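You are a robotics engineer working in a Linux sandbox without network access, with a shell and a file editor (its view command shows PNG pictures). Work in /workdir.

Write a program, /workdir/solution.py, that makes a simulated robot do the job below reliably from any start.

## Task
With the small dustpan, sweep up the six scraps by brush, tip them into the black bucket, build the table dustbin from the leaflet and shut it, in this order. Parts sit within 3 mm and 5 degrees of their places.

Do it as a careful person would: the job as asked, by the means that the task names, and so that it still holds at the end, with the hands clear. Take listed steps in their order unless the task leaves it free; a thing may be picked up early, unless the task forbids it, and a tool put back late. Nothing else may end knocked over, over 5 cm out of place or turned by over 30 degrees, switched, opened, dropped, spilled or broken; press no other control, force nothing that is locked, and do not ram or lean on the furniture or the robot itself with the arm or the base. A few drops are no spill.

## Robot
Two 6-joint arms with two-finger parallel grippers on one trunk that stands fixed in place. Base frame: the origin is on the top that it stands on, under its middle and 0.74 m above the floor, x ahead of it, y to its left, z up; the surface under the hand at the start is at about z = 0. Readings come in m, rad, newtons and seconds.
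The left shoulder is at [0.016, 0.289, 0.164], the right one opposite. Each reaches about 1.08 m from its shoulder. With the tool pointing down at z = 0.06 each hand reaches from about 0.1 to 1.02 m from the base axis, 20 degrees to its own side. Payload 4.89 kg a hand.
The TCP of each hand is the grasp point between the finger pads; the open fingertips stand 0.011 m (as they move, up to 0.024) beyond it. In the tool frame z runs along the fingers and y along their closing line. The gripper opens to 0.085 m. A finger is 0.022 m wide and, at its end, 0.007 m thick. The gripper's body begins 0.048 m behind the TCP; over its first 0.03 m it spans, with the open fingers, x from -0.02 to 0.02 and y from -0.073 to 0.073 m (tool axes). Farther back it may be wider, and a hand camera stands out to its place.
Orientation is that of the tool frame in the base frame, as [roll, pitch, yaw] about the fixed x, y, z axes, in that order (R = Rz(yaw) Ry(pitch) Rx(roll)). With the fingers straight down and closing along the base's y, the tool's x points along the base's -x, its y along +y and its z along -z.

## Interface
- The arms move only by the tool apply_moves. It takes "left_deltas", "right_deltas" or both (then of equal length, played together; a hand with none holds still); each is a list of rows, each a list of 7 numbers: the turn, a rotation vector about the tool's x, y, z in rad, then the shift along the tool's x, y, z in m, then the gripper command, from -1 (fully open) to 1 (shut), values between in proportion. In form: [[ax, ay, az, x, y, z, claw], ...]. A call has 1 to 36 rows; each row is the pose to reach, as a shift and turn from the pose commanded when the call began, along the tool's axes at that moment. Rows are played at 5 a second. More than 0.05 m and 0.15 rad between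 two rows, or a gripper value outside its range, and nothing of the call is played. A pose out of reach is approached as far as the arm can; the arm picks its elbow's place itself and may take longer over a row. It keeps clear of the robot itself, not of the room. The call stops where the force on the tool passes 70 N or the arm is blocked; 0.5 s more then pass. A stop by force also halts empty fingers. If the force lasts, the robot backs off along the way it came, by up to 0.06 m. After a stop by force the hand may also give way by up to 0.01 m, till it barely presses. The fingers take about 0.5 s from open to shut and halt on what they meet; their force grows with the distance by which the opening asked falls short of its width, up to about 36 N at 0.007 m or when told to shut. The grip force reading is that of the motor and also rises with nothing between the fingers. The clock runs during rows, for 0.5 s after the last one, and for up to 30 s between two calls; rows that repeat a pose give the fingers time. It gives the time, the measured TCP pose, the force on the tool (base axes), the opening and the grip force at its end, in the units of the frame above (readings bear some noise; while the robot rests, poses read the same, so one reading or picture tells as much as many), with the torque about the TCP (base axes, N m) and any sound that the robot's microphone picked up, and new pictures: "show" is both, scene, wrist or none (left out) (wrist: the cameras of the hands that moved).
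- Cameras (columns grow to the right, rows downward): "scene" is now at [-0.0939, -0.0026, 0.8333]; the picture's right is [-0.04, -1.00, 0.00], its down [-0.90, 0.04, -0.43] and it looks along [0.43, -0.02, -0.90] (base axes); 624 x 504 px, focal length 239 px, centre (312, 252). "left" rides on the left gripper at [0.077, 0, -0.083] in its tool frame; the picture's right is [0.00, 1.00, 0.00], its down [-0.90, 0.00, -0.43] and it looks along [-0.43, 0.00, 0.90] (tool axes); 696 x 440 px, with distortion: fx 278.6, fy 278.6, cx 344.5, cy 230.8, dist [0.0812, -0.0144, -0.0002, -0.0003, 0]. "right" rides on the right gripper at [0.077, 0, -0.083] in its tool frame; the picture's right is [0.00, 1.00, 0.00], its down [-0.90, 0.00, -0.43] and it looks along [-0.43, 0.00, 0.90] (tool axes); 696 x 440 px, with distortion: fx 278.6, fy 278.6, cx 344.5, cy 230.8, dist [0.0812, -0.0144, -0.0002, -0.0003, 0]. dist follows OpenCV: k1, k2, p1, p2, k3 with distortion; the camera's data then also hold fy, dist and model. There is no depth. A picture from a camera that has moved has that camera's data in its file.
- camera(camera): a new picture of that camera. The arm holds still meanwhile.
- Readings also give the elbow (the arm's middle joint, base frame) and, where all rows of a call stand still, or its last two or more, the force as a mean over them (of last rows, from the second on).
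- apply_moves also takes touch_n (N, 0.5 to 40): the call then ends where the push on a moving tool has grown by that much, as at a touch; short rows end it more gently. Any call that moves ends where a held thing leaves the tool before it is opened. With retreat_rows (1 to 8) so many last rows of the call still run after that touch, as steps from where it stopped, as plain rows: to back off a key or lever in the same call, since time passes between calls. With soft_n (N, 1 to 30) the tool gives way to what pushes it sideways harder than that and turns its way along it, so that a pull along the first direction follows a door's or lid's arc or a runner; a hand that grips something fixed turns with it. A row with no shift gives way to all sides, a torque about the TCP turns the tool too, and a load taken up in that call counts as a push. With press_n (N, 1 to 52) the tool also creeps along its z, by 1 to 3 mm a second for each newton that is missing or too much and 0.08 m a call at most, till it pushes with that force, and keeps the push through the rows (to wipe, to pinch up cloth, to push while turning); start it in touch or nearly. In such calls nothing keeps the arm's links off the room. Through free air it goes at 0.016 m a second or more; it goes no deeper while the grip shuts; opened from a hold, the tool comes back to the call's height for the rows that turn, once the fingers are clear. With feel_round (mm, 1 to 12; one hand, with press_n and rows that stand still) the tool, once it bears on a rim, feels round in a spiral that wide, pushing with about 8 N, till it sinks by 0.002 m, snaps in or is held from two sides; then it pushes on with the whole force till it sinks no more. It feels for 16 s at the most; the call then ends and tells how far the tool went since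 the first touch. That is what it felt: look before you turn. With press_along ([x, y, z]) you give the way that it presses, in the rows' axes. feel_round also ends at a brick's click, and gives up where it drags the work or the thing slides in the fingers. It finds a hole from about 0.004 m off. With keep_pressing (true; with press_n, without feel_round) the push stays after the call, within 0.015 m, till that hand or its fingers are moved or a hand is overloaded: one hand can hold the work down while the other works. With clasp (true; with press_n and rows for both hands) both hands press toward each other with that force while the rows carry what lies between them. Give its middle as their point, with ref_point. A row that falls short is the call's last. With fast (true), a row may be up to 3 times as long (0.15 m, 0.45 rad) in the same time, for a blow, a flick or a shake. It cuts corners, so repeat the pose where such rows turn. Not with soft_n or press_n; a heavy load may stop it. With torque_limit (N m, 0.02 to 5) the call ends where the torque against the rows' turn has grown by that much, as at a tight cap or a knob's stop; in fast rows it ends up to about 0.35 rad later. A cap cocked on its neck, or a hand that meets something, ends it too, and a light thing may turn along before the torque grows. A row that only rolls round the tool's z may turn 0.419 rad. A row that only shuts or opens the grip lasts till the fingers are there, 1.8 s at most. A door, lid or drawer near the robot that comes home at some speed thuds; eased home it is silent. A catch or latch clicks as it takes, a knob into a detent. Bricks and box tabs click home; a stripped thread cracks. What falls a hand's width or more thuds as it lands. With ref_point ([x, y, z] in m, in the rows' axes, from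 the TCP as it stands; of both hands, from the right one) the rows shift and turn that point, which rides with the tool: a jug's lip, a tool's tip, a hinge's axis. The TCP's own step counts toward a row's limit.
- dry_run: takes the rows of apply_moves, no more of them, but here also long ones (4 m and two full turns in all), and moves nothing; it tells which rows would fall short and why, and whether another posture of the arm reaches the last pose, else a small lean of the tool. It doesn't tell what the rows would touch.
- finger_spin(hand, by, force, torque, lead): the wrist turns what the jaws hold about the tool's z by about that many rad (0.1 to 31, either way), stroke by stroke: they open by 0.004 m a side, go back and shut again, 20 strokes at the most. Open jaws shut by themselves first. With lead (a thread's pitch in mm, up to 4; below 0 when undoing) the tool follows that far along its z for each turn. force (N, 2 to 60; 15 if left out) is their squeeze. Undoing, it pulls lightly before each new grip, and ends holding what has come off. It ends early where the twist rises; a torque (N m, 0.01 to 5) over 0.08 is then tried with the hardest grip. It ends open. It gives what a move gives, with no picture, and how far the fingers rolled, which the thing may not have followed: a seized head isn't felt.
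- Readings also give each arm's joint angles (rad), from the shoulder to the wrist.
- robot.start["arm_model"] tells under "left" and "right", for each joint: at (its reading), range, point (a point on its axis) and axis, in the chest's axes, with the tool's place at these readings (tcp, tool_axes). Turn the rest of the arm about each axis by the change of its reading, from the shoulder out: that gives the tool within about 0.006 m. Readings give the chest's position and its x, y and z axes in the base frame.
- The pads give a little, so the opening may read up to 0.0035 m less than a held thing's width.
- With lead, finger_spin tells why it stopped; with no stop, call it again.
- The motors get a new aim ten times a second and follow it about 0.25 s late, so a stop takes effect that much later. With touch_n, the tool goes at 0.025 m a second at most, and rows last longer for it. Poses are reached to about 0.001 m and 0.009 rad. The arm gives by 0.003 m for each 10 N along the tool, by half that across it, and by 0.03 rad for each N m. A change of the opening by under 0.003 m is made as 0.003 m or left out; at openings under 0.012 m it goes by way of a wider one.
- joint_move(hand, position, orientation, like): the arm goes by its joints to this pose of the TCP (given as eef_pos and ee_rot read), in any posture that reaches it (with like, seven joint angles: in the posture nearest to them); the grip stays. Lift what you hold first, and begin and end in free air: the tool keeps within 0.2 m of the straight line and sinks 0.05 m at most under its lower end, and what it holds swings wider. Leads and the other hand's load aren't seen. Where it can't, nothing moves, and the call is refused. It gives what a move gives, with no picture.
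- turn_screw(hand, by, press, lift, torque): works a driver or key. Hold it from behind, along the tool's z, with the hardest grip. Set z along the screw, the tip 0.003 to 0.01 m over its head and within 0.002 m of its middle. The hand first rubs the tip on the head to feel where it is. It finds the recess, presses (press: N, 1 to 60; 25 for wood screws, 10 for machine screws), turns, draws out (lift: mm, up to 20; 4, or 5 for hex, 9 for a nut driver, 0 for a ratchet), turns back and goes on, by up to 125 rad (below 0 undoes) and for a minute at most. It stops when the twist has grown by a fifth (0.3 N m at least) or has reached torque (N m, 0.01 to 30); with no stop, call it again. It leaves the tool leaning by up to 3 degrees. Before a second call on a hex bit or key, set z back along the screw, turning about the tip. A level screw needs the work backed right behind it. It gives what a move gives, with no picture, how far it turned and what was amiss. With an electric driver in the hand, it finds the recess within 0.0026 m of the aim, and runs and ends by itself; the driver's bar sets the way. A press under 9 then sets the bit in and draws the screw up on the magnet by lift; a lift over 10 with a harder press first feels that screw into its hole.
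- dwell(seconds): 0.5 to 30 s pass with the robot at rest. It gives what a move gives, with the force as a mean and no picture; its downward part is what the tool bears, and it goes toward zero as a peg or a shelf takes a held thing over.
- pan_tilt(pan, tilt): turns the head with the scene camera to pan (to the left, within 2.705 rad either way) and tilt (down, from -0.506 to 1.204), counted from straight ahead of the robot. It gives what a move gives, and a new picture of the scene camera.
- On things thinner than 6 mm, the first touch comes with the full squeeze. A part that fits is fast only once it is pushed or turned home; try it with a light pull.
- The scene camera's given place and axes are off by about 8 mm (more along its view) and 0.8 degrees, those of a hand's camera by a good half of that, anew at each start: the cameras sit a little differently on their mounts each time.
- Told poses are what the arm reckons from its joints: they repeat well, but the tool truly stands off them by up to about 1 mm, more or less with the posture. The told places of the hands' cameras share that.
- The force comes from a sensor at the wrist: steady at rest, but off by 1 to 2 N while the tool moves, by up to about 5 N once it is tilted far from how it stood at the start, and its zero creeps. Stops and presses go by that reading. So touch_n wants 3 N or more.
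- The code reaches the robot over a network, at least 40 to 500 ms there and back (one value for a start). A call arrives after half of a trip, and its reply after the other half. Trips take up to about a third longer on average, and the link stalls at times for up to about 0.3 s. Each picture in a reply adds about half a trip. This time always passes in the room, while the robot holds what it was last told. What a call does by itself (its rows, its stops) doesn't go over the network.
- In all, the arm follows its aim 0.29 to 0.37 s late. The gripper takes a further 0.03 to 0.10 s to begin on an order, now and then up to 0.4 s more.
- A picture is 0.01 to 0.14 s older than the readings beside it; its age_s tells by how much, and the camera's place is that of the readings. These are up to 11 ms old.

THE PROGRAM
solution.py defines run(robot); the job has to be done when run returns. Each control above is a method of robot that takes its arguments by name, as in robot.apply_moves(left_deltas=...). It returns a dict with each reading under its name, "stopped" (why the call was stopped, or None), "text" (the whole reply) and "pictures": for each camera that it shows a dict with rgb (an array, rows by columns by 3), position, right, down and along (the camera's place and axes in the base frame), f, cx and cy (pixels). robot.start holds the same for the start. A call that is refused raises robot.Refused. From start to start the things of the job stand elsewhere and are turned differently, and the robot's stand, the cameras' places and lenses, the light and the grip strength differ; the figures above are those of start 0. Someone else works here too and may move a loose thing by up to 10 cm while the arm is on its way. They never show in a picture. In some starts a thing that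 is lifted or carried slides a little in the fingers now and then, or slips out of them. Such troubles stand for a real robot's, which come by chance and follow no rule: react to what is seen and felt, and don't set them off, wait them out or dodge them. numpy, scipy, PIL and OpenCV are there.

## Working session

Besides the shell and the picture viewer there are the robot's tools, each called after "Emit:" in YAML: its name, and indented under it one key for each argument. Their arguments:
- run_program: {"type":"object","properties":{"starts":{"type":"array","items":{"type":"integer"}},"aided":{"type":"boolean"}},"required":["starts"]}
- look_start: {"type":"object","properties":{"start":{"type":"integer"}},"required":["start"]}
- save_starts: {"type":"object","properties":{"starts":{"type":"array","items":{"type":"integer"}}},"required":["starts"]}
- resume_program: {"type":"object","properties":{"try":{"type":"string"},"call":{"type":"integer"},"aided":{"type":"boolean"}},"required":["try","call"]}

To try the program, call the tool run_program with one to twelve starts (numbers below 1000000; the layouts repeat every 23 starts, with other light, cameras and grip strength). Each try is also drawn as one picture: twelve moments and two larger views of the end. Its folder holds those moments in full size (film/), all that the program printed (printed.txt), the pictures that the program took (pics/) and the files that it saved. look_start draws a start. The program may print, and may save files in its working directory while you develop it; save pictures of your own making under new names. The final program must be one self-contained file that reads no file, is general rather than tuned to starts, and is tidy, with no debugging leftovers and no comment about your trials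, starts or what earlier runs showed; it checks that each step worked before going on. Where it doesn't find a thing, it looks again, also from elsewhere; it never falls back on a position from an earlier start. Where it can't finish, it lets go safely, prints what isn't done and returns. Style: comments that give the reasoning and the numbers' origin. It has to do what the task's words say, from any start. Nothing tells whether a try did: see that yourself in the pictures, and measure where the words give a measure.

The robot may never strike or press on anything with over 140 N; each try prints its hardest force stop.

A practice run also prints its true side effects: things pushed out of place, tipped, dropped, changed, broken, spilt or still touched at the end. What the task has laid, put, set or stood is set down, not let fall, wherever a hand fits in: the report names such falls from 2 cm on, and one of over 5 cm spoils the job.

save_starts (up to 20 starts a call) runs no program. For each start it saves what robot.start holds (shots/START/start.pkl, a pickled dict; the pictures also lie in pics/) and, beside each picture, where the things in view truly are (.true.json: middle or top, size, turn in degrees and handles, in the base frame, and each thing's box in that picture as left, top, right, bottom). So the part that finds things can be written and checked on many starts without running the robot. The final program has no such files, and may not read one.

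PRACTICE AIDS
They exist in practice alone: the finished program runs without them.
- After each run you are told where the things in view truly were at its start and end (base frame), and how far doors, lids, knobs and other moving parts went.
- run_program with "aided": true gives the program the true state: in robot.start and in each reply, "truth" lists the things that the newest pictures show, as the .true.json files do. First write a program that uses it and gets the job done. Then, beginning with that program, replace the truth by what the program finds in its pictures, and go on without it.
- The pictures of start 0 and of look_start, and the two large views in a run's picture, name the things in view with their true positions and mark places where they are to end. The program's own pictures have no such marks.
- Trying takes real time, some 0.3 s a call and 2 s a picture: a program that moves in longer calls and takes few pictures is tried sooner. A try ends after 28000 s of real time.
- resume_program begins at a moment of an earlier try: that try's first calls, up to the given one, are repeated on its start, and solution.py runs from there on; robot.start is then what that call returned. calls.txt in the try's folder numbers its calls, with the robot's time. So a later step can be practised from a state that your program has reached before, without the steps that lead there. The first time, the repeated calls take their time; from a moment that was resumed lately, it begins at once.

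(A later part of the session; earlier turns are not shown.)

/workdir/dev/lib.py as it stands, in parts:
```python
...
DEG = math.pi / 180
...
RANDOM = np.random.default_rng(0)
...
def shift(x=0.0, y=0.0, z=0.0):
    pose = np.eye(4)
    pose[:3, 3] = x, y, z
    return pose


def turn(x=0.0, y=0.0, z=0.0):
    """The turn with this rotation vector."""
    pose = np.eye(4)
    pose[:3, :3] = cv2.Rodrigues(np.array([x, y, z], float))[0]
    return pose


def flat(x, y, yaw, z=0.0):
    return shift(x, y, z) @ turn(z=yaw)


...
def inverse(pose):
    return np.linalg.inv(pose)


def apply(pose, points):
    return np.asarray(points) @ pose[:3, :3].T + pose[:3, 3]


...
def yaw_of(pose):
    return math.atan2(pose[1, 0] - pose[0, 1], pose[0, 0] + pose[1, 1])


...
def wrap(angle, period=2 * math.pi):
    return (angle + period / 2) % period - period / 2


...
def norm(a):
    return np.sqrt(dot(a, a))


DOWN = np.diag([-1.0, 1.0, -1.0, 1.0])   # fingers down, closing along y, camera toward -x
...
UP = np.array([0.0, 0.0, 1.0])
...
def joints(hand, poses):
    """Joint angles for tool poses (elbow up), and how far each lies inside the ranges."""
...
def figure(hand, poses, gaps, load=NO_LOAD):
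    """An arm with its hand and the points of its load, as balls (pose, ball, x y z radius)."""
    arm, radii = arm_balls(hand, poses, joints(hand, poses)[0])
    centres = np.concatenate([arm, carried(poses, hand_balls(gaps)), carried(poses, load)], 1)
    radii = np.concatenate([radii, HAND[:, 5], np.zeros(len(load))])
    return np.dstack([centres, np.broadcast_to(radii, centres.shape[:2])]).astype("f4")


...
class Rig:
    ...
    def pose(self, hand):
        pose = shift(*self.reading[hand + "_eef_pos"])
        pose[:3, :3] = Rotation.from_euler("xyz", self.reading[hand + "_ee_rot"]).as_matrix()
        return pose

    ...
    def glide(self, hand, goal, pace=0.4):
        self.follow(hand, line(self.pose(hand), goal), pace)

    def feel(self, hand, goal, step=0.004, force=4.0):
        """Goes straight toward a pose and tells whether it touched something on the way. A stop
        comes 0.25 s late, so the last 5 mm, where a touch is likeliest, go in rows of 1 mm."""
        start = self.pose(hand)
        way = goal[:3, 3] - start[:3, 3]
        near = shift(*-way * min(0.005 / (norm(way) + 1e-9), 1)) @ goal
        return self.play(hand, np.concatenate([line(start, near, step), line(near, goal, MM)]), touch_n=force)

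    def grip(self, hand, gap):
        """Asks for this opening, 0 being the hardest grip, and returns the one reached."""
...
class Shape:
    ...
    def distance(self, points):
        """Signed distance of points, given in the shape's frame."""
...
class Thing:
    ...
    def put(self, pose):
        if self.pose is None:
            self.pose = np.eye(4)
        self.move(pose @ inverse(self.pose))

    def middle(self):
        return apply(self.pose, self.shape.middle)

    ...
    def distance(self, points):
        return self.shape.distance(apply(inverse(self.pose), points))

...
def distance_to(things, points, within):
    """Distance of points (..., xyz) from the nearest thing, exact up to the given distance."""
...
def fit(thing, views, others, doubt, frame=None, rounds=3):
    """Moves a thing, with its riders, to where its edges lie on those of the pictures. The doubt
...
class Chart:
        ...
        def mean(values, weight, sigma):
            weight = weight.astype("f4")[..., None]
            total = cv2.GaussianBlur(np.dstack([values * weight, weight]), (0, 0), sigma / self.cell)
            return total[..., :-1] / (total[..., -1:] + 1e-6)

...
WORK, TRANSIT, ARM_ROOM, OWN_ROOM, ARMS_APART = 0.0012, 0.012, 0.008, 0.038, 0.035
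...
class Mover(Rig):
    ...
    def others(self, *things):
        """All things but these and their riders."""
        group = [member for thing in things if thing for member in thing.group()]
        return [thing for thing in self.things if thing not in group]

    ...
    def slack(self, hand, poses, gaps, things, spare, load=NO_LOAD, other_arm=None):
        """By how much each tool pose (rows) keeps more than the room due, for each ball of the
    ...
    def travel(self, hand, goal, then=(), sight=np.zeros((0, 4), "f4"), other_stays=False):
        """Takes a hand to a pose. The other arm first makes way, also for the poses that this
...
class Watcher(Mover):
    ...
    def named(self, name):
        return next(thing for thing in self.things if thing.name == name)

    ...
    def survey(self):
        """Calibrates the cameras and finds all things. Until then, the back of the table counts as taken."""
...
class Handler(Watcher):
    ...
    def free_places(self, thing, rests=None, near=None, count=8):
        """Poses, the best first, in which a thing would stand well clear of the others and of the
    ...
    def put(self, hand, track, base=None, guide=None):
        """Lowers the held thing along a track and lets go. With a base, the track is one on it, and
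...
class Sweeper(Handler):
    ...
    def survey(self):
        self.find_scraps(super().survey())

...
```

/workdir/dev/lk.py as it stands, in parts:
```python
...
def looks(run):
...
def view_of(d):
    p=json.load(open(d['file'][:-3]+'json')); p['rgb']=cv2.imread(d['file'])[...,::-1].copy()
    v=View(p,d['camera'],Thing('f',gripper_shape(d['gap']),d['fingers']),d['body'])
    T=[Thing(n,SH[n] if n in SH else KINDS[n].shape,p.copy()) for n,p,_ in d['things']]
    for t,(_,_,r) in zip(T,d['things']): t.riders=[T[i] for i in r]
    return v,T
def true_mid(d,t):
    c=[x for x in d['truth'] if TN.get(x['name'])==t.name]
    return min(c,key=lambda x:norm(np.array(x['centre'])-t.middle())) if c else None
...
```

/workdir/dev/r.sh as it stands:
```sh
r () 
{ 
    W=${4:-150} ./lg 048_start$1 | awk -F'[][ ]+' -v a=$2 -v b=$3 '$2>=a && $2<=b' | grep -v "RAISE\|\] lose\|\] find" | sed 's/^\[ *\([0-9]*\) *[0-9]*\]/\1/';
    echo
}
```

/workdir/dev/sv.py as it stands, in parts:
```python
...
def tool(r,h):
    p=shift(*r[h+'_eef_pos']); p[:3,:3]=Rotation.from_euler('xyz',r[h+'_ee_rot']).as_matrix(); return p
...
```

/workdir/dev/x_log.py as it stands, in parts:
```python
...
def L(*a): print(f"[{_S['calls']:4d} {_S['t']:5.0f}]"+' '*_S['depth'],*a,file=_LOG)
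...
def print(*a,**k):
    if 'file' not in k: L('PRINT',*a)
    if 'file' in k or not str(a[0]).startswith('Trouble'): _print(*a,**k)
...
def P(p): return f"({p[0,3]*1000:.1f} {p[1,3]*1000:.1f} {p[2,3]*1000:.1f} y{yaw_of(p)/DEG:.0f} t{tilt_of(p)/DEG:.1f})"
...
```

```bash
cd /workdir && . dev/r.sh && r 2 262 300 140; r 9 255 420 140 | grep -v "locate\|fu plinth"; r 8 195 330 140 | head -40
```

```text
269 hold bucket pic50 0.43/113 0.69/131 SLID d[ 1.6 -5.2 4.8] r[4.4 0.7 0.2] (208.0 7.3 171.0 y55 t5.4) | T [ 1. 1. -1.] y-125.0 t6
269 fu plinth pic50 0.48/225 d[-0.9 -0.7 0.1] 0.4deg (216.6 0.2 1.3 y-125 t0.0) | T [ 1. 1. -1.] y-124.0 t0
271 hold bucket pic51 0.61/130 0.64/130 d[-0. -0.3 0. ] r[ 0.2 -0.1 0.1] (215.8 -1.3 177.1 y55 t0.2) | T [ 1. 0. -1.] y-125.0 t1
271 fu plinth pic51 NOT 0.38/415 d[ 0. -0. 0.] 0.0deg (216.6 0.2 1.3 y-125 t0.0) | T [ 1. 1. -1.] y-124.0 t0
271 fu plinth pic51 0.40/392 d[-2.7 -4.1 0. ] 1.0deg (213.9 -3.9 1.3 y-124 t0.0) | T [ 4. 5. -1.] y-124.0 t0
273 hold bucket pic52 0.63/131 0.68/131 d[-0.1 -0.3 0.1] r[ 0.3 -0.2 0. ] (212.7 -4.7 176.2 y56 t0.4) | T [ 1. 1. -1.] y-124.0 t1
273 fu plinth pic52 NOT 0.44/403 d[0. 0. 0.] 0.0deg (213.9 -3.9 1.3 y-124 t0.0) | T [ 4. 5. -1.] y-124.0 t0
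273 fu plinth pic52 0.47/380 d[1.7 4.3 0. ] 2.2deg (215.5 0.4 1.3 y-126 t0.0) | T [ 2. 1. -1.] y-124.0 t0
278 feel left True left [ 0.5 -0.1 -4.7] F [0. 0. 0.]
282 fu plinth pic53 0.51/327 d[-0.2 -2.8 0.3] 0.8deg (215.4 -2.4 1.7 y-125 t0.0) | T [ 4. 3. -2.] y-125.0 t0
282 fu bucket pic53 0.64/152 d[-1.8 0. -0.1] 1.0deg (213.0 1.0 47.2 y54 t0.9) | T [ 2. -0. -1.] y-126.0 t0
299 fu plinth pic56 0.50/737 d[ 3.1 2.9 -0.2] 0.0deg (218.5 0.5 1.4 y-125 t0.0) | T [ 1. 0. -1.] y-125.0 t0
299 fu bucket pic56 0.58/415 d[ 1.4 -0.7 -1. ] 1.4deg (215.0 -0.9 46.2 y55 t0.7) | T [ 1. 0. -0.] y-126.0 t0
299 PRINT Trouble: the bucket does not sit in its place.

268 fu bucket pic48 0.64/394 d[-1.8 -3.1 -0.8] 2.1deg (198.5 -62.3 44.6 y-109 t0.7) | T [ 0. -0. 1.] y-109.0 t0
268 PRINT Trouble: the bucket does not sit in its place.
268 pick bucket <right w3 c1.24 at[ -0. -48. 132.] lean3>
273 fu bucket pic49 0.74/141 d[-0.2 0.3 0. ] 0.1deg (198.3 -62.0 44.6 y-109 t0.7) | T [ 0. -0. 1.] y-109.0 t0
278 hold bucket pic50 0.65/115 0.68/128 d[-0.8 0.1 -0.2] r[-0.2 -0.4 0. ] (198.5 -63.7 70.1 y-109 t0.6) | T [-0. 0. 1.] y-109.0 t1
278 put right to(200.1 -60.7 46.7 y70 t0.0) plinth
284 hold bucket pic51 0.71/122 0.71/123 d[-0.6 -0.9 0.9] r[ 1.1 -0.2 0.1] (201.3 -62.0 175.1 y70 t0.9) | T [-1. -0. 2.] y70.0 t1
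288 feel right True left [-0.4 -0.2 -3. ] F [0. 0. 1.]
292 fu bucket pic52 0.66/135 d[ 0.9 -1.5 -0.2] 1.5deg (199.2 -63.9 46.2 y70 t1.4) | T [-0. 2. -0.] y70.0 t0
309 fu bucket pic55 0.51/409 d[-1. 1.5 -0.8] 1.2deg (199.1 -62.2 45.4 y70 t0.8) | T [1. 0. 1.] y70.0 t0
309 PRINT Trouble: the bucket does not sit in its place.
309 pick bucket <right w3 c1.32 at[-58. 0. 132.] lean3>
317 fu bucket pic56 0.70/129 d[ 0.7 -0.9 0. ] 0.1deg (199.8 -63.0 45.4 y70 t0.8) | T [0. 1. 1.] y70.0 t0
322 hold bucket pic57 0.71/88 0.69/105 d[-0.8 0.9 0.6] r[-0.6 -0.2 -0.1] (199.0 -63.8 69.8 y70 t1.3) | T [1. 1. 1.] y70.0 t1
322 put right to(199.6 -61.0 47.9 y-109 t0.0) plinth
328 hold bucket pic58 0.63/140 0.68/136 d[-0.7 3.1 2.3] r[-2.4 -0. -0.1] (200.7 -57.5 174.8 y-109 t1.9) | T [-1. -2. 0.] y-109.0 t1
330 hold bucket pic59 0.64/133 0.67/134 d[-0.7 3.1 2.5] r[-2.7 -0. -0.1] (200.2 -61.2 176.8 y-110 t0.4) | T [-1. -2. 0.] y-110.0 t1
334 feel right True left [-1.3 -0.5 -2.5] F [ 0. -0. 0.]
338 fu bucket pic60 0.64/159 d[0.7 0.3 0. ] 0.4deg (200.2 -61.0 47.9 y-110 t0.3) | T [ 1. -0. -2.] y-110.0 t0
338 ==== 7 lay the hoop on (real 709s)
338 seat hoop 0.01
338 pick hoop <right w4 c1.75 at[ -0. -52. 29.] lean0>
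343 fu hoop pic61 0.57/294 d[0.6 0.3 0. ] 0.0deg (377.1 44.6 0.0 y-81 t0.0) | T [-0. -1. 0.] y-81.0 t0
348 hold hoop pic62 0.58/178 0.63/188 d[-0.1 0.2 0.3] r[-0.3 -0.1 -0.1] (376.8 44.6 24.6 y-81 t0.4) | T [-1. -1. 0.] y-81.0 t0
348 put right to(199.9 -60.8 159.8 y70 t0.0) plinth bucket
354 hold hoop pic63 0.59/180 0.64/189 d[-0.2 0.1 0.8] r[-0.9 -0.4 0. ] (200.0 -60.5 186.2 y70 t0.7) | T [0. 0. 1.] y70.0 t0
354 fu bucket pic63 0.53/47 d[0.1 0.1 0. ] 0.0deg (200.3 -61.2 48.0 y-110 t0.3) | T [ 0. 0. -2.] y-110.0 t0
363 fu hoop pic64 0.53/244 d[-0.6 1.3 0.1] 2.4deg (199.1 -59.7 152.5 y70 t2.4) | T [ 1. -0. -2.] y70.0 t0
363 ==== 8 click the collar on (real 756s)
363 seat collar 0.021
363 pick collar <left w15 c1.04 at[-62. 24. 35.] lean0>
368 fu collar pic65 0.44/573 d[-1.1 -0.2 0. ] 0.2deg (518.7 284.4 0.0 y51 t0.0) | T [ 1. -0. -0.] y51.0 t0
370 feel left True left [ -0.1 0.1 -16. ] F [ 1. -1. 0.]
371 PRINT Trouble: the fingers met something on their way to the collar.
384 pick collar <left w15 c1.19 at[-62. 0. 35.] lean0>
389 fu collar pic69 0.43/576 d[ 0.9 -1.3 0. ] 0.2deg (519.9 283.2 0.0 y51 t0.0) | T [-0. 1. -0.] y51.0 t0
391 feel left True left [-0.8 0.3 -3.9] F [ 1. -1. -0.]
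392 PRINT Trouble: the fingers met something on their way to the collar.
405 pick collar <left w15 c1.23 at[-62. -24. 40.] lean0>
410 fu collar pic73 0.47/533 d[ 0.9 -1.4 0. ] 0.1deg (520.3 283.2 -0.0 y51 t0.0) | T [-0. 1. -0.] y51.0 t0
415 hold collar pic74 0.46/381 0.48/385 d[ 1.7 -0.7 1.4] r[-1.5 -1.1 0.9] (519.9 281.6 23.4 y50 t2.3) | T [0. 2. 2.] y49.0 t0
415 put left to(199.7 -61.1 141.1 y-110 t0.0) plinth hoop

195 hold shell pic38 0.47/248 0.48/243 d[0.2 0.6 0.4] r[-0.3 0.7 0.1] (204.2 -49.5 44.0 y-54 t0.2) | T [-0. -1. -0.] y126.0 t0
195 fu plinth pic38 0.60/579 d[-0.1 -0.9 -1.3] 0.1deg (202.6 -52.0 -5.5 y-54 t0.0) | T [-1. 2. 6.] y126.0 t0
197 hold shell pic39 0.48/247 0.48/246 d[0.2 0.6 0.4] r[-0.4 0.6 0.1] (202.9 -52.5 42.4 y-54 t0.1) | T [-0. -1. 1.] y126.0 t0
197 fu plinth pic39 0.57/624 d[-0.1 0.8 1.4] 0.0deg (202.6 -51.2 -4.2 y-54 t0.0) | T [-1. 1. 4.] y126.0 t0
200 feel left True left [-0.2 -0.9 -8.4] F [-0. 0. 1.]
201 feel left True left [-0.2 -0.5 -8.3] F [-1. 0. 2.]
202 PRINT Trouble: the shell does not go down into its place.
207 feel left True left [ -0.4 0.4 -10.1] F [-2. -0. -0.]
223 locate shell 0.48 (201.9 158.5 -0.0 y76 t0.0) | T [ 0. -0. 0.] y-104.0 t0
223 pick shell <left w7 c0.43 at[ 0. 55. 138.] lean15>
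228 fu shell pic43 0.46/325 d[0.2 0.8 0. ] 0.4deg (202.1 159.2 -0.0 y76 t0.0) | T [-0. -1. 0.] y-104.0 t0
233 hold shell pic44 0.55/236 0.56/234 d[0.2 0.5 0.2] r[-0.3 0.2 0.3] (202.1 158.6 24.6 y75 t0.3) | T [-0. -1. 0.] y-104.0 t0
233 put left to(202.6 -51.2 8.8 y-54 t0.0) plinth
238 hold shell pic45 0.51/238 0.51/236 d[0.4 0.8 0.3] r[-0.5 0.3 0.2] (202.1 -50.2 43.9 y-53 t0.4) | T [-0. -0. 0.] y127.0 t0
238 fu plinth pic45 0.48/291 d[-1.1 -0.1 1.5] 0.7deg (201.5 -51.3 -2.7 y-54 t0.0) | T [1. 0. 3.] y126.0 t0
241 feel left True left [-0.1 0.4 -7.1] F [-0. -1. 1.]
245 fu plinth pic46 0.55/448 d[ 1. -0.4 1.4] 0.2deg (202.5 -51.7 -1.3 y-54 t0.0) | T [-0. 1. 1.] y126.0 t0
245 fu shell pic46 0.44/311 d[ 1. -0.8 -0.1] 0.9deg (201.9 -51.3 10.3 y-55 t0.8) | T [-0. 0. 3.] y126.0 t0
245 press shell
259 press 5 left z0.1742 F[-2. 1. 6.] right z0.1747 F[ 0. -0. 2.]
260 press 10 left z0.1741 F[-4. 3. 11.] right z0.1741 F[ 2. -2. 9.]
261 HEARD snap
261 press 15 left z0.1731 F[-6. 6. 13.] right z0.1728 F[ 1. -6. 15.]
262 ==== 6 hang the bucket in (real 543s)
262 seat bucket 0.104
262 pick bucket <left w3 c0.84 at[ -0. -48. 132.] lean3>
267 fu bucket pic47 0.51/154 d[-0.1 -0.5 0. ] 1.1deg (270.4 326.9 0.0 y82 t0.0) | T [-0. 0. 0.] y-97.0 t0
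272 hold bucket pic48 0.55/106 0.46/125 d[-0.6 0.4 0.2] r[-0.3 0.2 -0.1] (272.6 327.2 24.6 y82 t0.6) | T [-0. 0. 0.] y-98.0 t0
272 put left to(202.5 -51.7 44.7 y126 t0.0) plinth
280 hold bucket pic49 0.53/113 0.56/112 d[-0.8 2. 1.1] r[-1.4 -0. -0.2] (205.3 -50.5 172.6 y126 t1.0) | T [-0. -0. 0.] y-54.0 t1
280 fu plinth pic49 0.48/259 d[ 1.5 -2.2 -0.1] 0.0deg (204.0 -54.0 -1.3 y-54 t0.0) | T [-2. 2. 1.] y126.0 t0
282 hold bucket pic50 0.56/113 0.55/127 d[-0.8 2.1 1.1] r[-1.5 -0. -0.2] (204.9 -53.0 173.9 y125 t0.4) | T [-1. 0. 0.] y-55.0 t1
282 fu plinth pic50 0.48/309 d[-1.1 2.9 -0. ] 0.5deg (202.9 -51.0 -1.4 y-54 t0.0) | T [-1. -1. 1.] y126.0 t0
286 feel left True left [ 0.7 -0.5 -5.3] F [-0. 0. 1.]
290 fu plinth pic51 0.50/304 d[-1.7 0.4 -0.4] 1.2deg (201.2 -50.6 -1.8 y-55 t0.0) | T [ 1. -1. 2.] y126.0 t0
290 fu bucket pic51 0.71/175 d[-0.5 0.8 0.1] 0.7deg (202.0 -50.3 44.8 y125 t0.4) | T [-0. -1. 1.] y-54.0 t0
290 ==== 7 lay the hoop on (real 600s)
290 seat hoop 0.01
290 pick hoop <left w4 c1.81 at[ 0. 52. 29.] lean0>
295 fu hoop pic52 0.54/257 d[ 0.8 -0.8 0. ] 0.1deg (384.2 128.1 -0.0 y-16 t0.0) | T [-1. -0. 0.] y-16.0 t0
```

```bash
cd /workdir/dev && export OMP_NUM_THREADS=1 && cat > pl.py <<'E'
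from lk import *
import collections
R=collections.defaultdict(list)
for s in sys.argv[1:]:
    LK=looks(s)
    for k in sorted(LK):
        d=LK[k]; names=[n for n,_,_ in d['things']]
        if 'plinth' not in names: continue
        v,T=view_of(d); P=T[names.index('plinth')]; tm=true_mid(d,P)
        ld=T[d['load']] if d['load'] is not None else None
        if not tm or ld is P or norm(d['fingers'][:2,3]-P.pose[:2,3])>0.13 or (not P.riders and (not ld or ld.name!='roll')): continue
        if ld and norm(ld.middle()[:2]-P.pose[:2,3])>0.1: continue
        if not ld: continue
        tp=flat(*tm['centre'][:2],yaw_of(P.pose)+wrap(tm['yaw']*DEG-yaw_of(P.pose),math.pi)); row=[]
        for doubt in (0.001,0.002):
            P.put(tp@shift(*RANDOM.normal(0,0.0007,2),0)); sh,c=fit(P,[v],[t for t in T if t.name!='table'],(doubt,doubt,0,0,0,doubt*8))
            e=d['camera'][:3,2]*(1,1,0); x=d['fingers'][:3,1]; x=x*(1,1,0)/norm(x[:2]); u=np.cross(UP,x)
            er=(P.pose[:3,3]-tp[:3,3])*1000; row+=[sh,er@u,er@x,wrap(yaw_of(P.pose)-yaw_of(tp))/DEG]
        R[ld.name].append(row)
for n,r in R.items():
    r=np.array(r); print(n,len(r),'mean',r.mean(0).round(1),'sd',r.std(0).round(1),'max',np.abs(r).max(0).round(1),'min share',r[:,0].min().round(2))
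E
time python3 pl.py 048_start{1,2,3,4,6,7,8,9,10,11,12}; grep -o '"centre": \[[^]]*\]' ../shots/0/pics/*scene*.true.json | head -3
```

```text
roll 28 mean [ 0.5 -0.4  0.3 -0.   0.5 -0.4  0.2 -0. ] sd [0.1 0.7 0.5 0.2 0.1 0.6 0.5 0.3] max [0.7 1.5 1.6 0.7 0.7 1.5 1.6 0.7] min share 0.35
pod 15 mean [ 0.5 -0.5 -0.1 -0.1  0.5 -0.5 -0.1 -0.2] sd [0.1 0.8 0.5 0.4 0.1 0.8 0.5 0.5] max [0.6 2.2 1.  0.7 0.6 2.2 1.  0.7] min share 0.39
shell 22 mean [ 0.5  0.1  0.6 -0.   0.5  0.1  0.6 -0. ] sd [0.1 0.7 0.8 0.2 0.1 0.7 0.8 0.3] max [0.7 1.4 1.6 0.4 0.7 1.4 1.6 0.7] min share 0.43
bucket 32 mean [ 0.6 -0.4 -0.2 -0.2  0.6 -0.5 -0.2 -0.3] sd [0.1 0.7 0.7 0.3 0.1 1.  0.9 0.4] max [0.8 2.2 1.5 0.6 0.8 3.7 3.5 1. ] min share 0.38
hoop 23 mean [ 0.6 -0.4  0.2 -0.2  0.6 -0.2  0.3 -0.3] sd [0.1 1.3 1.  0.3 0.1 1.4 1.  0.4] max [0.7 2.6 1.9 0.7 0.7 3.1 1.9 1.1] min share 0.41
collar 26 mean [ 0.5 -0.4 -0.  -0.2  0.5 -0.5 -0.1 -0.4] sd [0.1 0.9 1.  0.3 0.1 1.  1.1 0.6] max [0.6 2.2 2.1 0.7 0.6 2.4 2.3 2.3] min share 0.35
hook 28 mean [ 0.4  0.3  0.3 -0.5  0.4  0.2  0.2 -0.6] sd [0.1 1.2 0.5 0.2 0.1 1.9 0.5 0.3] max [0.5 3.2 1.2 0.8 0.5 4.8 1.  1. ] min share 0.19
comb 11 mean [ 0.4  0.3  0.5 -0.1  0.4  0.2  0.5 -0.2] sd [0.  0.7 0.3 0.5 0.  0.7 0.3 0.5] max [0.5 1.3 0.9 0.7 0.5 1.4 0.9 0.7] min share 0.41
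label 26 mean [ 0.5  0.1  0.2 -0.3  0.5 -0.1  0.1 -0.4] sd [0.1 0.6 0.5 0.5 0.1 0.6 0.5 0.5] max [0.6 1.4 1.  1.1 0.6 1.3 1.  1.1] min share 0.36
"centre": [0.251, -0.421, 0.02]
"centre": [0.264, 0.343, 0.057]
"centre": [0.195, -0.018, 0.011]
real	0m43.544s
user	0m41.455s
sys	0m1.223s
```

```bash
cd /workdir && . dev/r.sh && r 3 500 664 150 ; r 4 436 450 150; ./lg 048_start4 | head -16 | cut -c1-120; r 11 96 174 150 | grep -v "fu plinth"
```

```text
500 ==== 11 click the label on (real 974s)
500 seat label 0.015
500 inspect label
514 locate label 0.49 (370.2 -159.3 9.6 y85 t90.0) | T [1. 0. 1.] y173.0 t90
514 bring label
514 pick label <right w30 c1.32 at[-22. 0. 11.] lean0>
519 fu label pic87 0.66/165 d[0.4 0.9 0. ] 2.4deg (370.1 -158.4 9.6 y83 t90.0) | T [ 1. -1. 1.] y173.0 t90
524 hold label pic88 0.47/129 0.62/138 SLID d[-2.8 0.5 3.9] r[-0.5 5.3 0.5] (370.0 -155.4 31.6 y83 t95.0) | T [ 1. -3. 4.] y173.0 t90
524 put right to(342.9 -191.6 9.6 y-50 t90.0)
528 hold label pic89 0.57/138 0.67/134 d[-0.4 -0.1 0.1] r[ 0.4 1.8 -0.1] (343.6 -192.3 35.7 y-50 t91.7) | T [-4. 3. 4.] y40.0 t85
530 feel right True left [-0.3 -0.2 -1.7] F [-0. -1. 1.]
534 fu label pic90 0.58/165 d[-2.7 2.9 0. ] 1.2deg (340.0 -188.8 9.6 y-48 t90.0) | T [-0. 0. 1.] y41.0 t90
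534 bring label
534 pick label <right w30 c2.82 at[-19. 0. 30.] lean45>
540 fu label pic91 0.69/137 d[0.4 0. 0. ] 0.7deg (340.5 -188.7 9.6 y-49 t90.0) | T [-1. 0. 1.] y41.0 t90
542 feel right True left [-2.7 2. -3.2] F [-2. 0. 0.]
543 PRINT Trouble: the fingers met something on their way to the label.
556 locate label 0.55 (339.5 -188.7 9.6 y-49 t90.0) | T [0. 0. 1.] y41.0 t90
556 inspect label
570 locate label 0.49 (339.3 -188.6 9.6 y-50 t90.0) | T [ 1. -0. 1.] y41.0 t90
570 pick label <right w30 c3.03 at[-19. 0. 30.] lean45>
576 fu label pic98 0.70/137 d[ 1.2 -0.1 0. ] 0.4deg (340.4 -188.7 9.6 y-49 t90.0) | T [-1. 0. 1.] y41.0 t90
578 feel right True left [-3.1 3.2 -4. ] F [-1. -0. 0.]
579 PRINT Trouble: the fingers met something on their way to the label.
592 locate label 0.55 (339.5 -188.6 9.6 y-49 t90.0) | T [ 0. -0. 1.] y41.0 t90
592 inspect label
606 locate label 0.5 (353.8 -206.0 9.6 y131 t90.0) | T [0. 1. 1.] y41.0 t90
606 PRINT Trouble: no hand can take the label as it is needed.
606 PRINT Trouble: no hand can take the label as it is needed.
606 bring label
606 pick label <right w30 c1.26 at[-22. 0. 11.] lean0>
612 fu label pic105 0.57/165 d[-0.2 0.8 0. ] 0.8deg (353.5 -205.2 9.6 y131 t90.0) | T [ 1. -0. 1.] y41.0 t90
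617 hold label pic106 0.44/100 0.61/143 SLID d[ 4. 1. -4.5] r[-0.2 7.6 0. ] (355.3 -208.5 40.1 y131 t97.7) | T [-1. 3. -4.] y41.0 t90
617 put right to(342.7 -191.8 9.6 y-49 t90.0)
622 hold label pic107 0.59/143 0.63/143 d[-0.2 0.1 0. ] r[ 0.2 0.2 -0. ] (342.9 -192.1 34.8 y-49 t90.2) | T [ 2. -4. -4.] y-139.0 t98
624 feel right True left [ 0.4 0. -9.5] F [-0. -1. 1.]
628 fu label pic108 0.51/165 d[ 2. -4.1 0. ] 0.2deg (344.8 -195.9 9.6 y-49 t90.0) | T [-0. 0. 1.] y-138.0 t90
628 bring label
628 pick label <right w30 c2.86 at[-19. 0. 30.] lean45>
634 fu label pic109 0.51/137 d[-1.1 1.5 0. ] 0.7deg (343.5 -194.4 9.6 y-48 t90.0) | T [ 1. -1. 1.] y-138.0 t90
636 feel right True left [-2.3 3.1 -4. ] F [-1. -1. 1.]
637 PRINT Trouble: the fingers met something on their way to the label.
650 locate label 0.61 (358.8 -212.6 9.6 y131 t90.0) | T [0. 0. 1.] y-138.0 t90
650 inspect label
664 locate label 0.51 (360.0 -212.0 9.6 y132 t90.0) | T [-1. -0. 1.] y-138.0 t90
664 PRINT Trouble: no hand can take the label as it is needed.
664 PRINT Trouble: no hand can take the label as it is needed.
664 PRINT Stopped: no hand can take the label as it is needed

436 ==== 9 click the hook on (real 796s)
436 seat hook 0.015
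436 inspect hook
450 locate hook 0.46 (150.2 -509.9 0.0 y-138 t0.0) | T [-1. 1. -0.] y41.0 t0
450 PRINT Trouble: no hand can take the hook as it is needed.
450 PRINT Trouble: no hand can take the hook as it is needed.
450 PRINT Stopped: no hand can take the hook as it is needed

[ 0 0] ==== 0 find the things (real 0s)
[ 0 0] survey
[ 60 85] locate shell 0.48 (149.3 47.6 0.0 y-43 t0.0) | T [-0. 0. 0.] y137.0 t0
[ 60 85] locate bucket 0.68 (202.6 243.3 0.0 y-47 t0.0) | T [-1. 1. 0.] y133.0 t0
[ 60 85] locate hoop 0.63 (394.3 -23.4 0.0 y-88 t0.0) | T [-1. 0. 0.] y-88.0 t0
[ 60 85] locate plinth 0.54 (150.1 -180.0 -0.0 y64 t0.0) | T [-1. -0. 0.] y64.0 t0
[ 60 85] locate collar 0.52 (453.8 232.2 0.0 y25 t0.0) | T [-1. 2. -0.] y25.0 t0
[ 60 85] locate pan 0.58 (215.4 -658.4 0.0 y75 t0.0) | T [-1. -0. 0.] y75.0 t0
[ 60 85] locate brush 0.65 (386.0 -444.6 -0.5 y-10 t3.1) | T [-1. 1. 17.] y-10.0 t0
[ 60 85] locate roll 0.47 (411.3 -307.5 0.0 y64 t0.0) | T [-1. 1. 0.] y62.0 t0
[ 60 85] locate roll 0.51 (309.9 -225.4 0.0 y-14 t0.0) | T [-1. 0. 0.] y167.0 t0
[ 60 85] locate pod 0.86 (368.8 -500.2 -1.7 y0 t3.6) | T [-1. 2. 2.] y-169.0 t0
[ 60 85] locate comb 0.67 (313.5 -542.3 -0.0 y-119 t0.0) | T [-1. -0. 0.] y-120.0 t0
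[ 60 85] locate hook 0.58 (144.5 -495.2 15.0 y-141 t90.0) | T [-3. -5. -3.] y41.0 t0
[ 60 85] locate label 0.62 (300.3 -106.3 9.6 y121 t90.0) | T [-1. 1. 1.] y-150.0 t90
[ 73 130] scraps pic 15 [(180, -317), (168, -391), (226, -365), (222, -423), (282, -339), (286, -407)]
96 ==== 3 lay the rolls in (real 256s)
96 seat roll 0.01
96 pick roll <right w60 c0.62 at[ 0. 0. 33.] lean0>
104 fu roll pic20 0.63/150 d[-0.5 0.4 0. ] 0.2deg (373.0 -106.2 -0.0 y-87 t0.0) | T [-1. 0. 0.] y93.0 t0
109 hold roll pic21 0.62/151 0.66/151 d[-1. -0.1 -0.1] r[-0.1 -0.2 -0. ] (373.3 -105.7 24.1 y-87 t0.1) | T [-0. -1. 0.] y93.0 t0
109 put right to(299.8 -38.3 12.0 y-90 t0.0) plinth
114 hold roll pic22 0.55/149 0.60/151 d[-0.8 -0.1 -0.1] r[ 0.2 -0.1 0. ] (299.6 -38.7 46.0 y-90 t0.3) | T [-1. -0. 0.] y90.0 t0
117 feel right True left [-0.2 -0.4 -5.2] F [0. 0. 0.]
121 fu roll pic23 0.79/151 d[ 0.3 -0. 0. ] 0.5deg (299.4 -37.6 11.3 y-89 t0.4) | T [-0. -0. 1.] y90.0 t0
121 seat roll 0.01
121 pick roll <left w60 c0.71 at[ 0. 0. 33.] lean0>
129 fu roll pic24 0.62/150 d[-0.3 0.8 0. ] 0.7deg (398.4 10.2 0.0 y61 t0.0) | T [-1. -1. 0.] y-118.0 t0
134 hold roll pic25 0.64/137 0.67/138 d[-1.6 0.6 -0.1] r[-0.1 -0.1 0. ] (398.8 9.7 25.3 y61 t0.3) | T [-1. -1. 0.] y-118.0 t0
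134 put left to(299.2 38.7 11.2 y-90 t0.0) plinth
140 hold roll pic26 0.71/139 0.71/141 d[-0.6 0.7 -0. ] r[-0.5 0.1 0. ] (300.1 38.0 46.7 y-89 t0.5) | T [-0. 1. -1.] y91.0 t0
143 feel left True left [ -0.3 0. -14.5] F [-1. -1. 0.]
145 hold roll pic27 0.73/139 0.72/140 d[-0.7 0.7 -0. ] r[-0.6 -0. 0. ] (300.4 38.9 45.7 y-90 t0.3) | T [-0. 1. -1.] y90.0 t1
148 feel left True left [ 0.1 0.3 -14.6] F [-0. -0. 1.]
150 hold roll pic28 0.73/139 0.72/137 d[-0.6 0.7 -0.1] r[-0.5 0. 0.1] (300.1 39.5 45.7 y-90 t0.3) | T [-0. 0. -1.] y90.0 t1
153 feel left True left [ 0.1 -0.6 -14.5] F [-0. -0. 1.]
154 STOPPED stopped in row 6 (left hand): the held thing left the tool; the commanded pose is now the measured one
154 PRINT Trouble: the left hand stopped in row 6 (left hand): the held thing left the tool; the commanded pose is now the measured one.
174 locate roll 0.43 (308.6 28.4 -0.0 y-92 t0.0) | T [-11. 10. 12.] y90.0 t0
174 PRINT Trouble: no hand can take the roll as it is needed.
174 PRINT Stopped: no hand can take the roll as it is needed
```

```bash
cd /workdir && grep -E "^ *(541|542|543)\b" runs/048_start3/calls.txt | cut -c1-600; cd dev; python3 - <<'E'
from lk import *
LK=looks('048_start3')
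for k in (91,98):
    d=LK[k]; print(k,d['fingers'].round(3),d['gap'])
    v,T=view_of(d); tool=d['fingers']@shift(z=0.07-0.0055)
    b=figure('right',tool[None],d['gap'])[0]
    for t in T:
        dist=t.distance(b[:,:3])-b[:,3]
        if dist.min()<0.02: print(t.name,dist.min().round(4),dist.argmin(),apply(inverse(tool),b[dist.argmin(),:3]).round(3))
    print('table',np.sort(b[4:,2]-b[4:,3])[:8].round(4),np.argsort(b[4:,2]-b[4:,3])[:8]+4)
cv2.imwrite('/workdir/pics/t.png',np.hstack([cv2.imread(LK[91]['file']),cv2.imread(LK[92]['file'])]))
E
```

```text
541 1105.4 s apply_moves
542 1108.9 s apply_moves
543 1112.0 s apply_moves
91 [[-0.473  0.741 -0.478  0.393]
 [ 0.522  0.672  0.525 -0.248]
 [ 0.71  -0.002 -0.704  0.078]
 [ 0.     0.     0.     1.   ]] 0.042
pan 0.0148 0 [ 0.022 -0.362  0.049]
brush 0.0139 47 [ 0.     0.    -0.098]
label 0.0056 77 [-0.003  0.024  0.019]
table [0.0094 0.0095 0.013  0.013  0.0133 0.0134 0.0168 0.0169] [76 52 77 53 80 56 81 57]
98 [[-0.462  0.757 -0.461  0.392]
 [ 0.535  0.653  0.537 -0.25 ]
 [ 0.707  0.002 -0.707  0.078]
 [ 0.     0.     0.     1.   ]] 0.0417
pan 0.0148 0 [ 0.017 -0.363  0.042]
brush 0.0143 47 [-0.    -0.    -0.098]
label 0.0054 53 [-0.003 -0.024  0.019]
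table [0.0097 0.0098 0.0132 0.0133 0.0136 0.0137 0.0171 0.0172] [52 76 53 77 56 80 57 81]
```

View /workdir/pics/t.png

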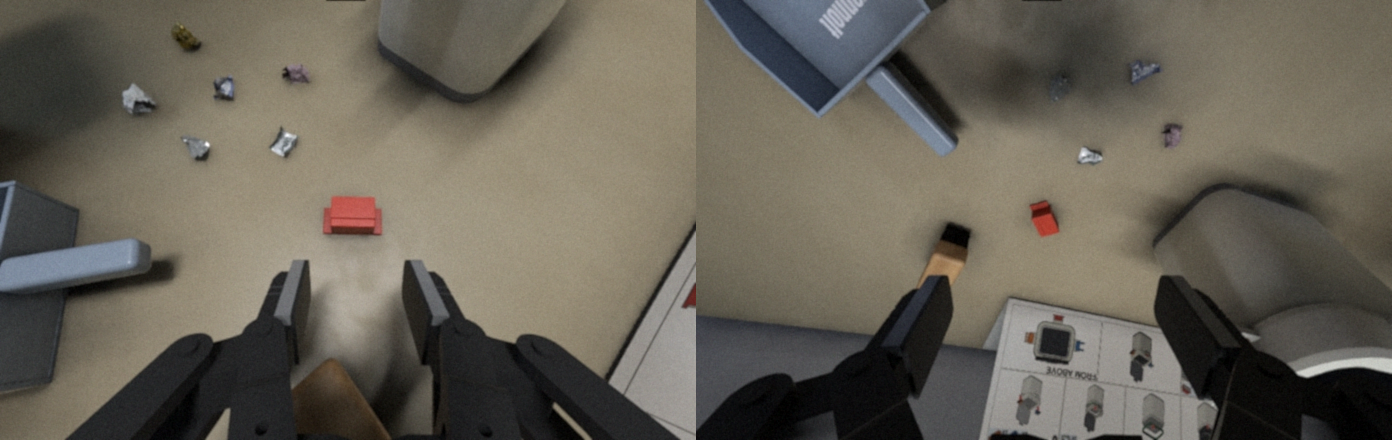

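```bash
cd /workdir/dev; python3 - <<'E'
from lk import *
LK=looks('048_start3')
for k,e in ((91,0.0046),(98,0.006),(109,0.0055)):
    d=LK[k]; v,T=view_of(d); tool=d['fingers']@shift(z=0.07-e)
    t=[t for t in T if t.name=='brush'][0]; p=apply(inverse(tool),apply(t.pose,t.shape.points)); r=np.hypot(p[:,0],p[:,1])
    print((p[np.argsort(r)[:3]]*1000).round(0).tolist(), t.pose[:3,3].round(3), true_mid(d,t))
import glob
f=sorted(glob.glob('/workdir/start0/pics/*scene.png'))[0]
im=cv2.imread(f); cv2.imwrite('/workdir/pics/t.png',cv2.resize(im[100:330,170:560],None,fx=3,fy=3,interpolation=cv2.INTER_CUBIC))
E
ls ../runs/048_start3/film | head -20
```

```text
[[-32.0, -10.0, -60.0], [-31.0, -13.0, -60.0], [-33.0, -8.0, -62.0]] [ 0.434 -0.292  0.   ] {'name': 'hand brush', 'centre': [0.435, -0.292, 0.042], 'size': [0.085, 0.034, 0.024], 'yaw': -10.0, 'tilt': 0, 'foot_top_z': [0.03, 0.054]}
[[-32.0, -7.0, -58.0], [-32.0, -10.0, -58.0], [-33.0, -8.0, -57.0]] [ 0.434 -0.292  0.   ] {'name': 'hand brush', 'centre': [0.434, -0.291, 0.042], 'size': [0.085, 0.034, 0.024], 'yaw': -10.0, 'tilt': 0, 'foot_top_z': [0.03, 0.054]}
[[-26.0, -8.0, -54.0], [-26.0, -11.0, -53.0], [-27.0, -8.0, -53.0]] [ 0.434 -0.292  0.   ] {'name': 'hand brush', 'centre': [0.434, -0.291, 0.042], 'size': [0.085, 0.034, 0.024], 'yaw': -10.0, 'tilt': 0, 'foot_top_z': [0.03, 0.054]}
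00_0s.png
01_38s.png
02_88s.png
03_162s.png
04_228s.png
05_321s.png
06_496s.png
07_684s.png
08_847s.png
09_990s.png
10_1231s.png
11_1413s.png
```

```bash
cd /workdir; python3 - <<'E'
import cv2,numpy as np
a=cv2.imread('runs/048_start3/film/10_1231s.png'); b=cv2.imread('runs/048_start3/film/08_847s.png'); print(a.shape)
cv2.imwrite('pics/t.png',np.hstack([a,b]))
E
```

```text
(400, 640, 3)
```

View /workdir/pics/t.png

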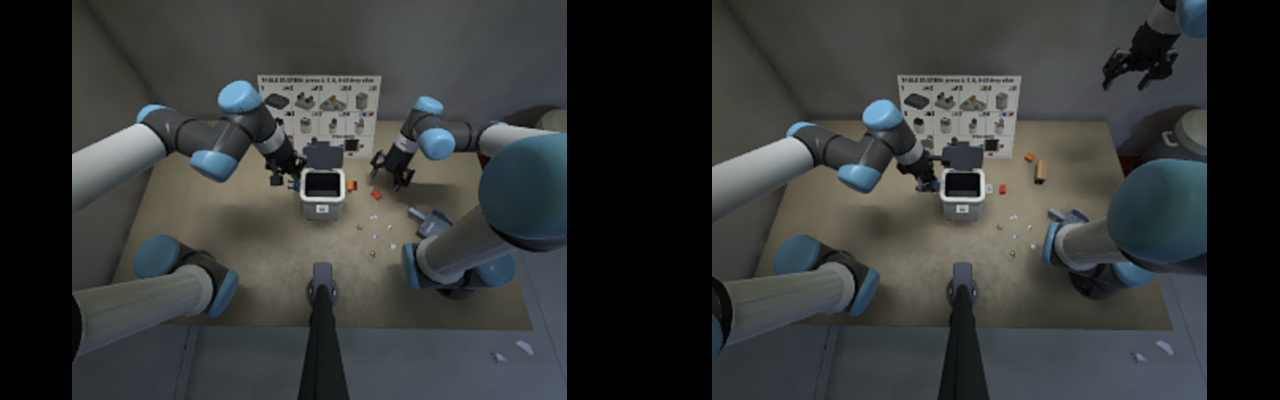

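```bash
cd /workdir; cat > dev/e_hull.py <<'E'
h='right'
job.survey()
rs=job.free_places(job.named('shell'),near=np.array([0.35,-0.1,0]),count=10)
out=[]
for lean,roll in [(90,0),(80,0),(72,0),(80,40),(80,-40),(80,70)]:
    best=None
    for x,y,hd in itertools.product(np.arange(0.15,0.6,0.04),np.arange(-0.6,0.3,0.04),np.arange(0,360,30)):
        T=flat(x,y,hd*DEG,0.075)@turn(y=lean*DEG)@DOWN
        if T[2,0]<0: T=T@turn(z=math.pi)
        T=T@turn(z=roll*DEG)
        if joints(h,T[None])[1][0]<0.1: continue
        b=figure(h,T[None],0)[0]
        if (b[4:38,2]-b[4:38,3]).min()<0.07: continue
        d=(distance_to(job.others(job.table),b[4:,:3]-(0,0,0.04),0.12)-b[4:,3]).min()
        if (best is None or d>best[0]) and job.slack(h,T[None],0,job.things,WORK).min()>0: best=(d,T)
    if not best: L('none',lean,roll); continue
    T=best[1]
    try:
        job.grip(h,0); job.travel(h,T)
        r=job.feel(h,shift(z=-0.07)@T,0.0015); p=job.pose(h)
        R=job.reading; n=p[2,:3]
        L('PROBE',lean,roll,round(best[0],3),r,'z',round(p[2,3]*1000,1),'up in tool',n.round(3),'F',np.round(R[h+'_force'],1),'Tq',np.round(R[h+'_torque'],2))
        b=figure(h,p[None],0)[0]; i=(b[4:,2]-b[4:,3]).argmin()+4; L('  model lowest',i,round((b[i,2]-b[i,3])*1000,1))
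        job.glide(h,T)
    except Trouble as e: L('X',e)
E
echo '{"exp":"/workdir/dev/e_hull.py"}' > dev/cfg.json
```

```text
(no output)
```

Emit:
run_program:
  starts: [0]

```text
start 0: the program ran to its end; ended at 209 s after 102 calls; force stops 0; side effects: none; picture: runs/054_start0/film.png
truly, at the start (base frame, m): small dustpan middle [0.251, -0.421, 0.02], turned 37.0 degrees; black bucket middle [0.264, 0.343, 0.057], turned -178.0 degrees; bin plinth middle [0.195, -0.018, 0.011], turned -175.0 degrees; small bag roll middle [0.338, 0.001, 0.013], turned -141.0 degrees; small bag roll middle [0.451, -0.056, 0.013], turned 103.0 degrees; charcoal pod middle [0.357, 0.184, 0.012], turned 12.0 degrees; liner hoop middle [0.444, 0.058, 0.006], turned -84.0 degrees; bin shell middle [0.146, 0.156, 0.069], turned 50.0 degrees; lid collar middle [0.502, 0.404, 0.018], turned 39.0 degrees; brush comb middle [0.453, -0.117, 0.011], turned 1.0 degrees; brush hook middle [0.458, -0.225, 0.012], turned 180.0 degrees; label clip middle [0.443, -0.381, 0.009], turned -169.0 degrees; hand brush middle [0.435, -0.292, 0.042], turned -10.0 degrees; bristles middle [0.433, -0.301, 0.015], turned to -0.0 degrees (shut -45.0, open 45.0); bristles middle [0.436, -0.284, 0.015], turned to -0.0 degrees (shut -45.0, open 45.0); leaflet middle [0.625, 0.004, 0.133], turned -91.0 degrees
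truly, at the end (base frame, m): small dustpan middle [0.251, -0.421, 0.02], turned 37.0 degrees; black bucket middle [0.264, 0.343, 0.057], turned -178.0 degrees; bin plinth middle [0.195, -0.018, 0.011], turned -175.0 degrees; small bag roll middle [0.338, 0.001, 0.013], turned -141.0 degrees; small bag roll middle [0.451, -0.056, 0.013], turned 103.0 degrees; charcoal pod middle [0.357, 0.184, 0.012], turned 12.0 degrees; liner hoop middle [0.444, 0.058, 0.006], turned -84.0 degrees; bin shell middle [0.146, 0.156, 0.069], turned 50.0 degrees; lid collar middle [0.502, 0.404, 0.018], turned 39.0 degrees; brush comb middle [0.453, -0.117, 0.011], turned 1.0 degrees; brush hook middle [0.458, -0.225, 0.012], turned 180.0 degrees; label clip middle [0.443, -0.381, 0.009], turned -169.0 degrees; bristles middle [0.433, -0.301, 0.015], turned to -0.0 degrees (shut -45.0, open 45.0); hand brush middle [0.435, -0.292, 0.042], turned -10.0 degrees; bristles middle [0.436, -0.284, 0.015], turned to -0.0 degrees (shut -45.0, open 45.0); table bin lid middle [0.457, 0.458, 0.085], turned to 96.0 degrees (shut 0.0, open 96.0)
truly, parts that move: bristles turns from -45 (shut) to 45 (open) degrees: -0 at the start, -0 to -0 on the way, -0 at the end; bristles turns from -45 (shut) to 45 (open) degrees: -0 at the start, -0 to -0 on the way, -0 at the end; table bin lid turns from 0 (shut) to 96 (open) degrees: 96 at the start, 96 to 96 on the way, 96 at the end; bristles turns from -45 (shut) to 45 (open) degrees: -0 at the start, -0 to -0 on the way, -0 at the end
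```

```bash
cd /workdir; ./lg | tail -22 | grep -v "locate\|feel"
```

```text
[ 72 125] scraps pic 15 [(212, -249), (196, -177), (330, -209), (258, -197), (280, -253), (294, -149)]
[ 78 143] PROBE 90 0 0.06 True z 53.1 up in tool [ 1. -0.003 -0.005] F [-0.9 0.3 -1.3] Tq [-0.04 0.11 0.14]
[ 78 143] model lowest 46 10.7
[ 82 153] PROBE 80 0 0.06 True z 37.9 up in tool [ 0.984 0.002 -0.177] F [-0.7 -1.2 -0.5] Tq [ 0.02 0.04 -0.06]
[ 82 153] model lowest 46 14.7
[ 86 166] PROBE 72 0 0.06 True z 25.0 up in tool [ 0.951 -0.005 -0.311] F [-0.2 -1. 0. ] Tq [ 0.07 0. -0.05]
[ 86 166] model lowest 76 7.1
[ 91 179] PROBE 80 40 0.06 True z 37.6 up in tool [ 0.755 -0.635 -0.166] F [-0.2 -0.2 0.2] Tq [0.06 0.01 0.01]
[ 91 179] model lowest 99 -5.1
[ 96 194] PROBE 80 -40 0.06 True z 36.8 up in tool [ 0.753 0.634 -0.179] F [-0.8 -0.3 -0.3] Tq [-0.06 0.03 0.03]
[ 96 194] model lowest 75 -5.0
[ 101 207] PROBE 80 70 0.06 True z 50.0 up in tool [ 0.337 -0.925 -0.173] F [-0.6 -0.5 -1.2] Tq [-0.04 0.11 0. ]
[ 101 207] model lowest 99 -5.0
```

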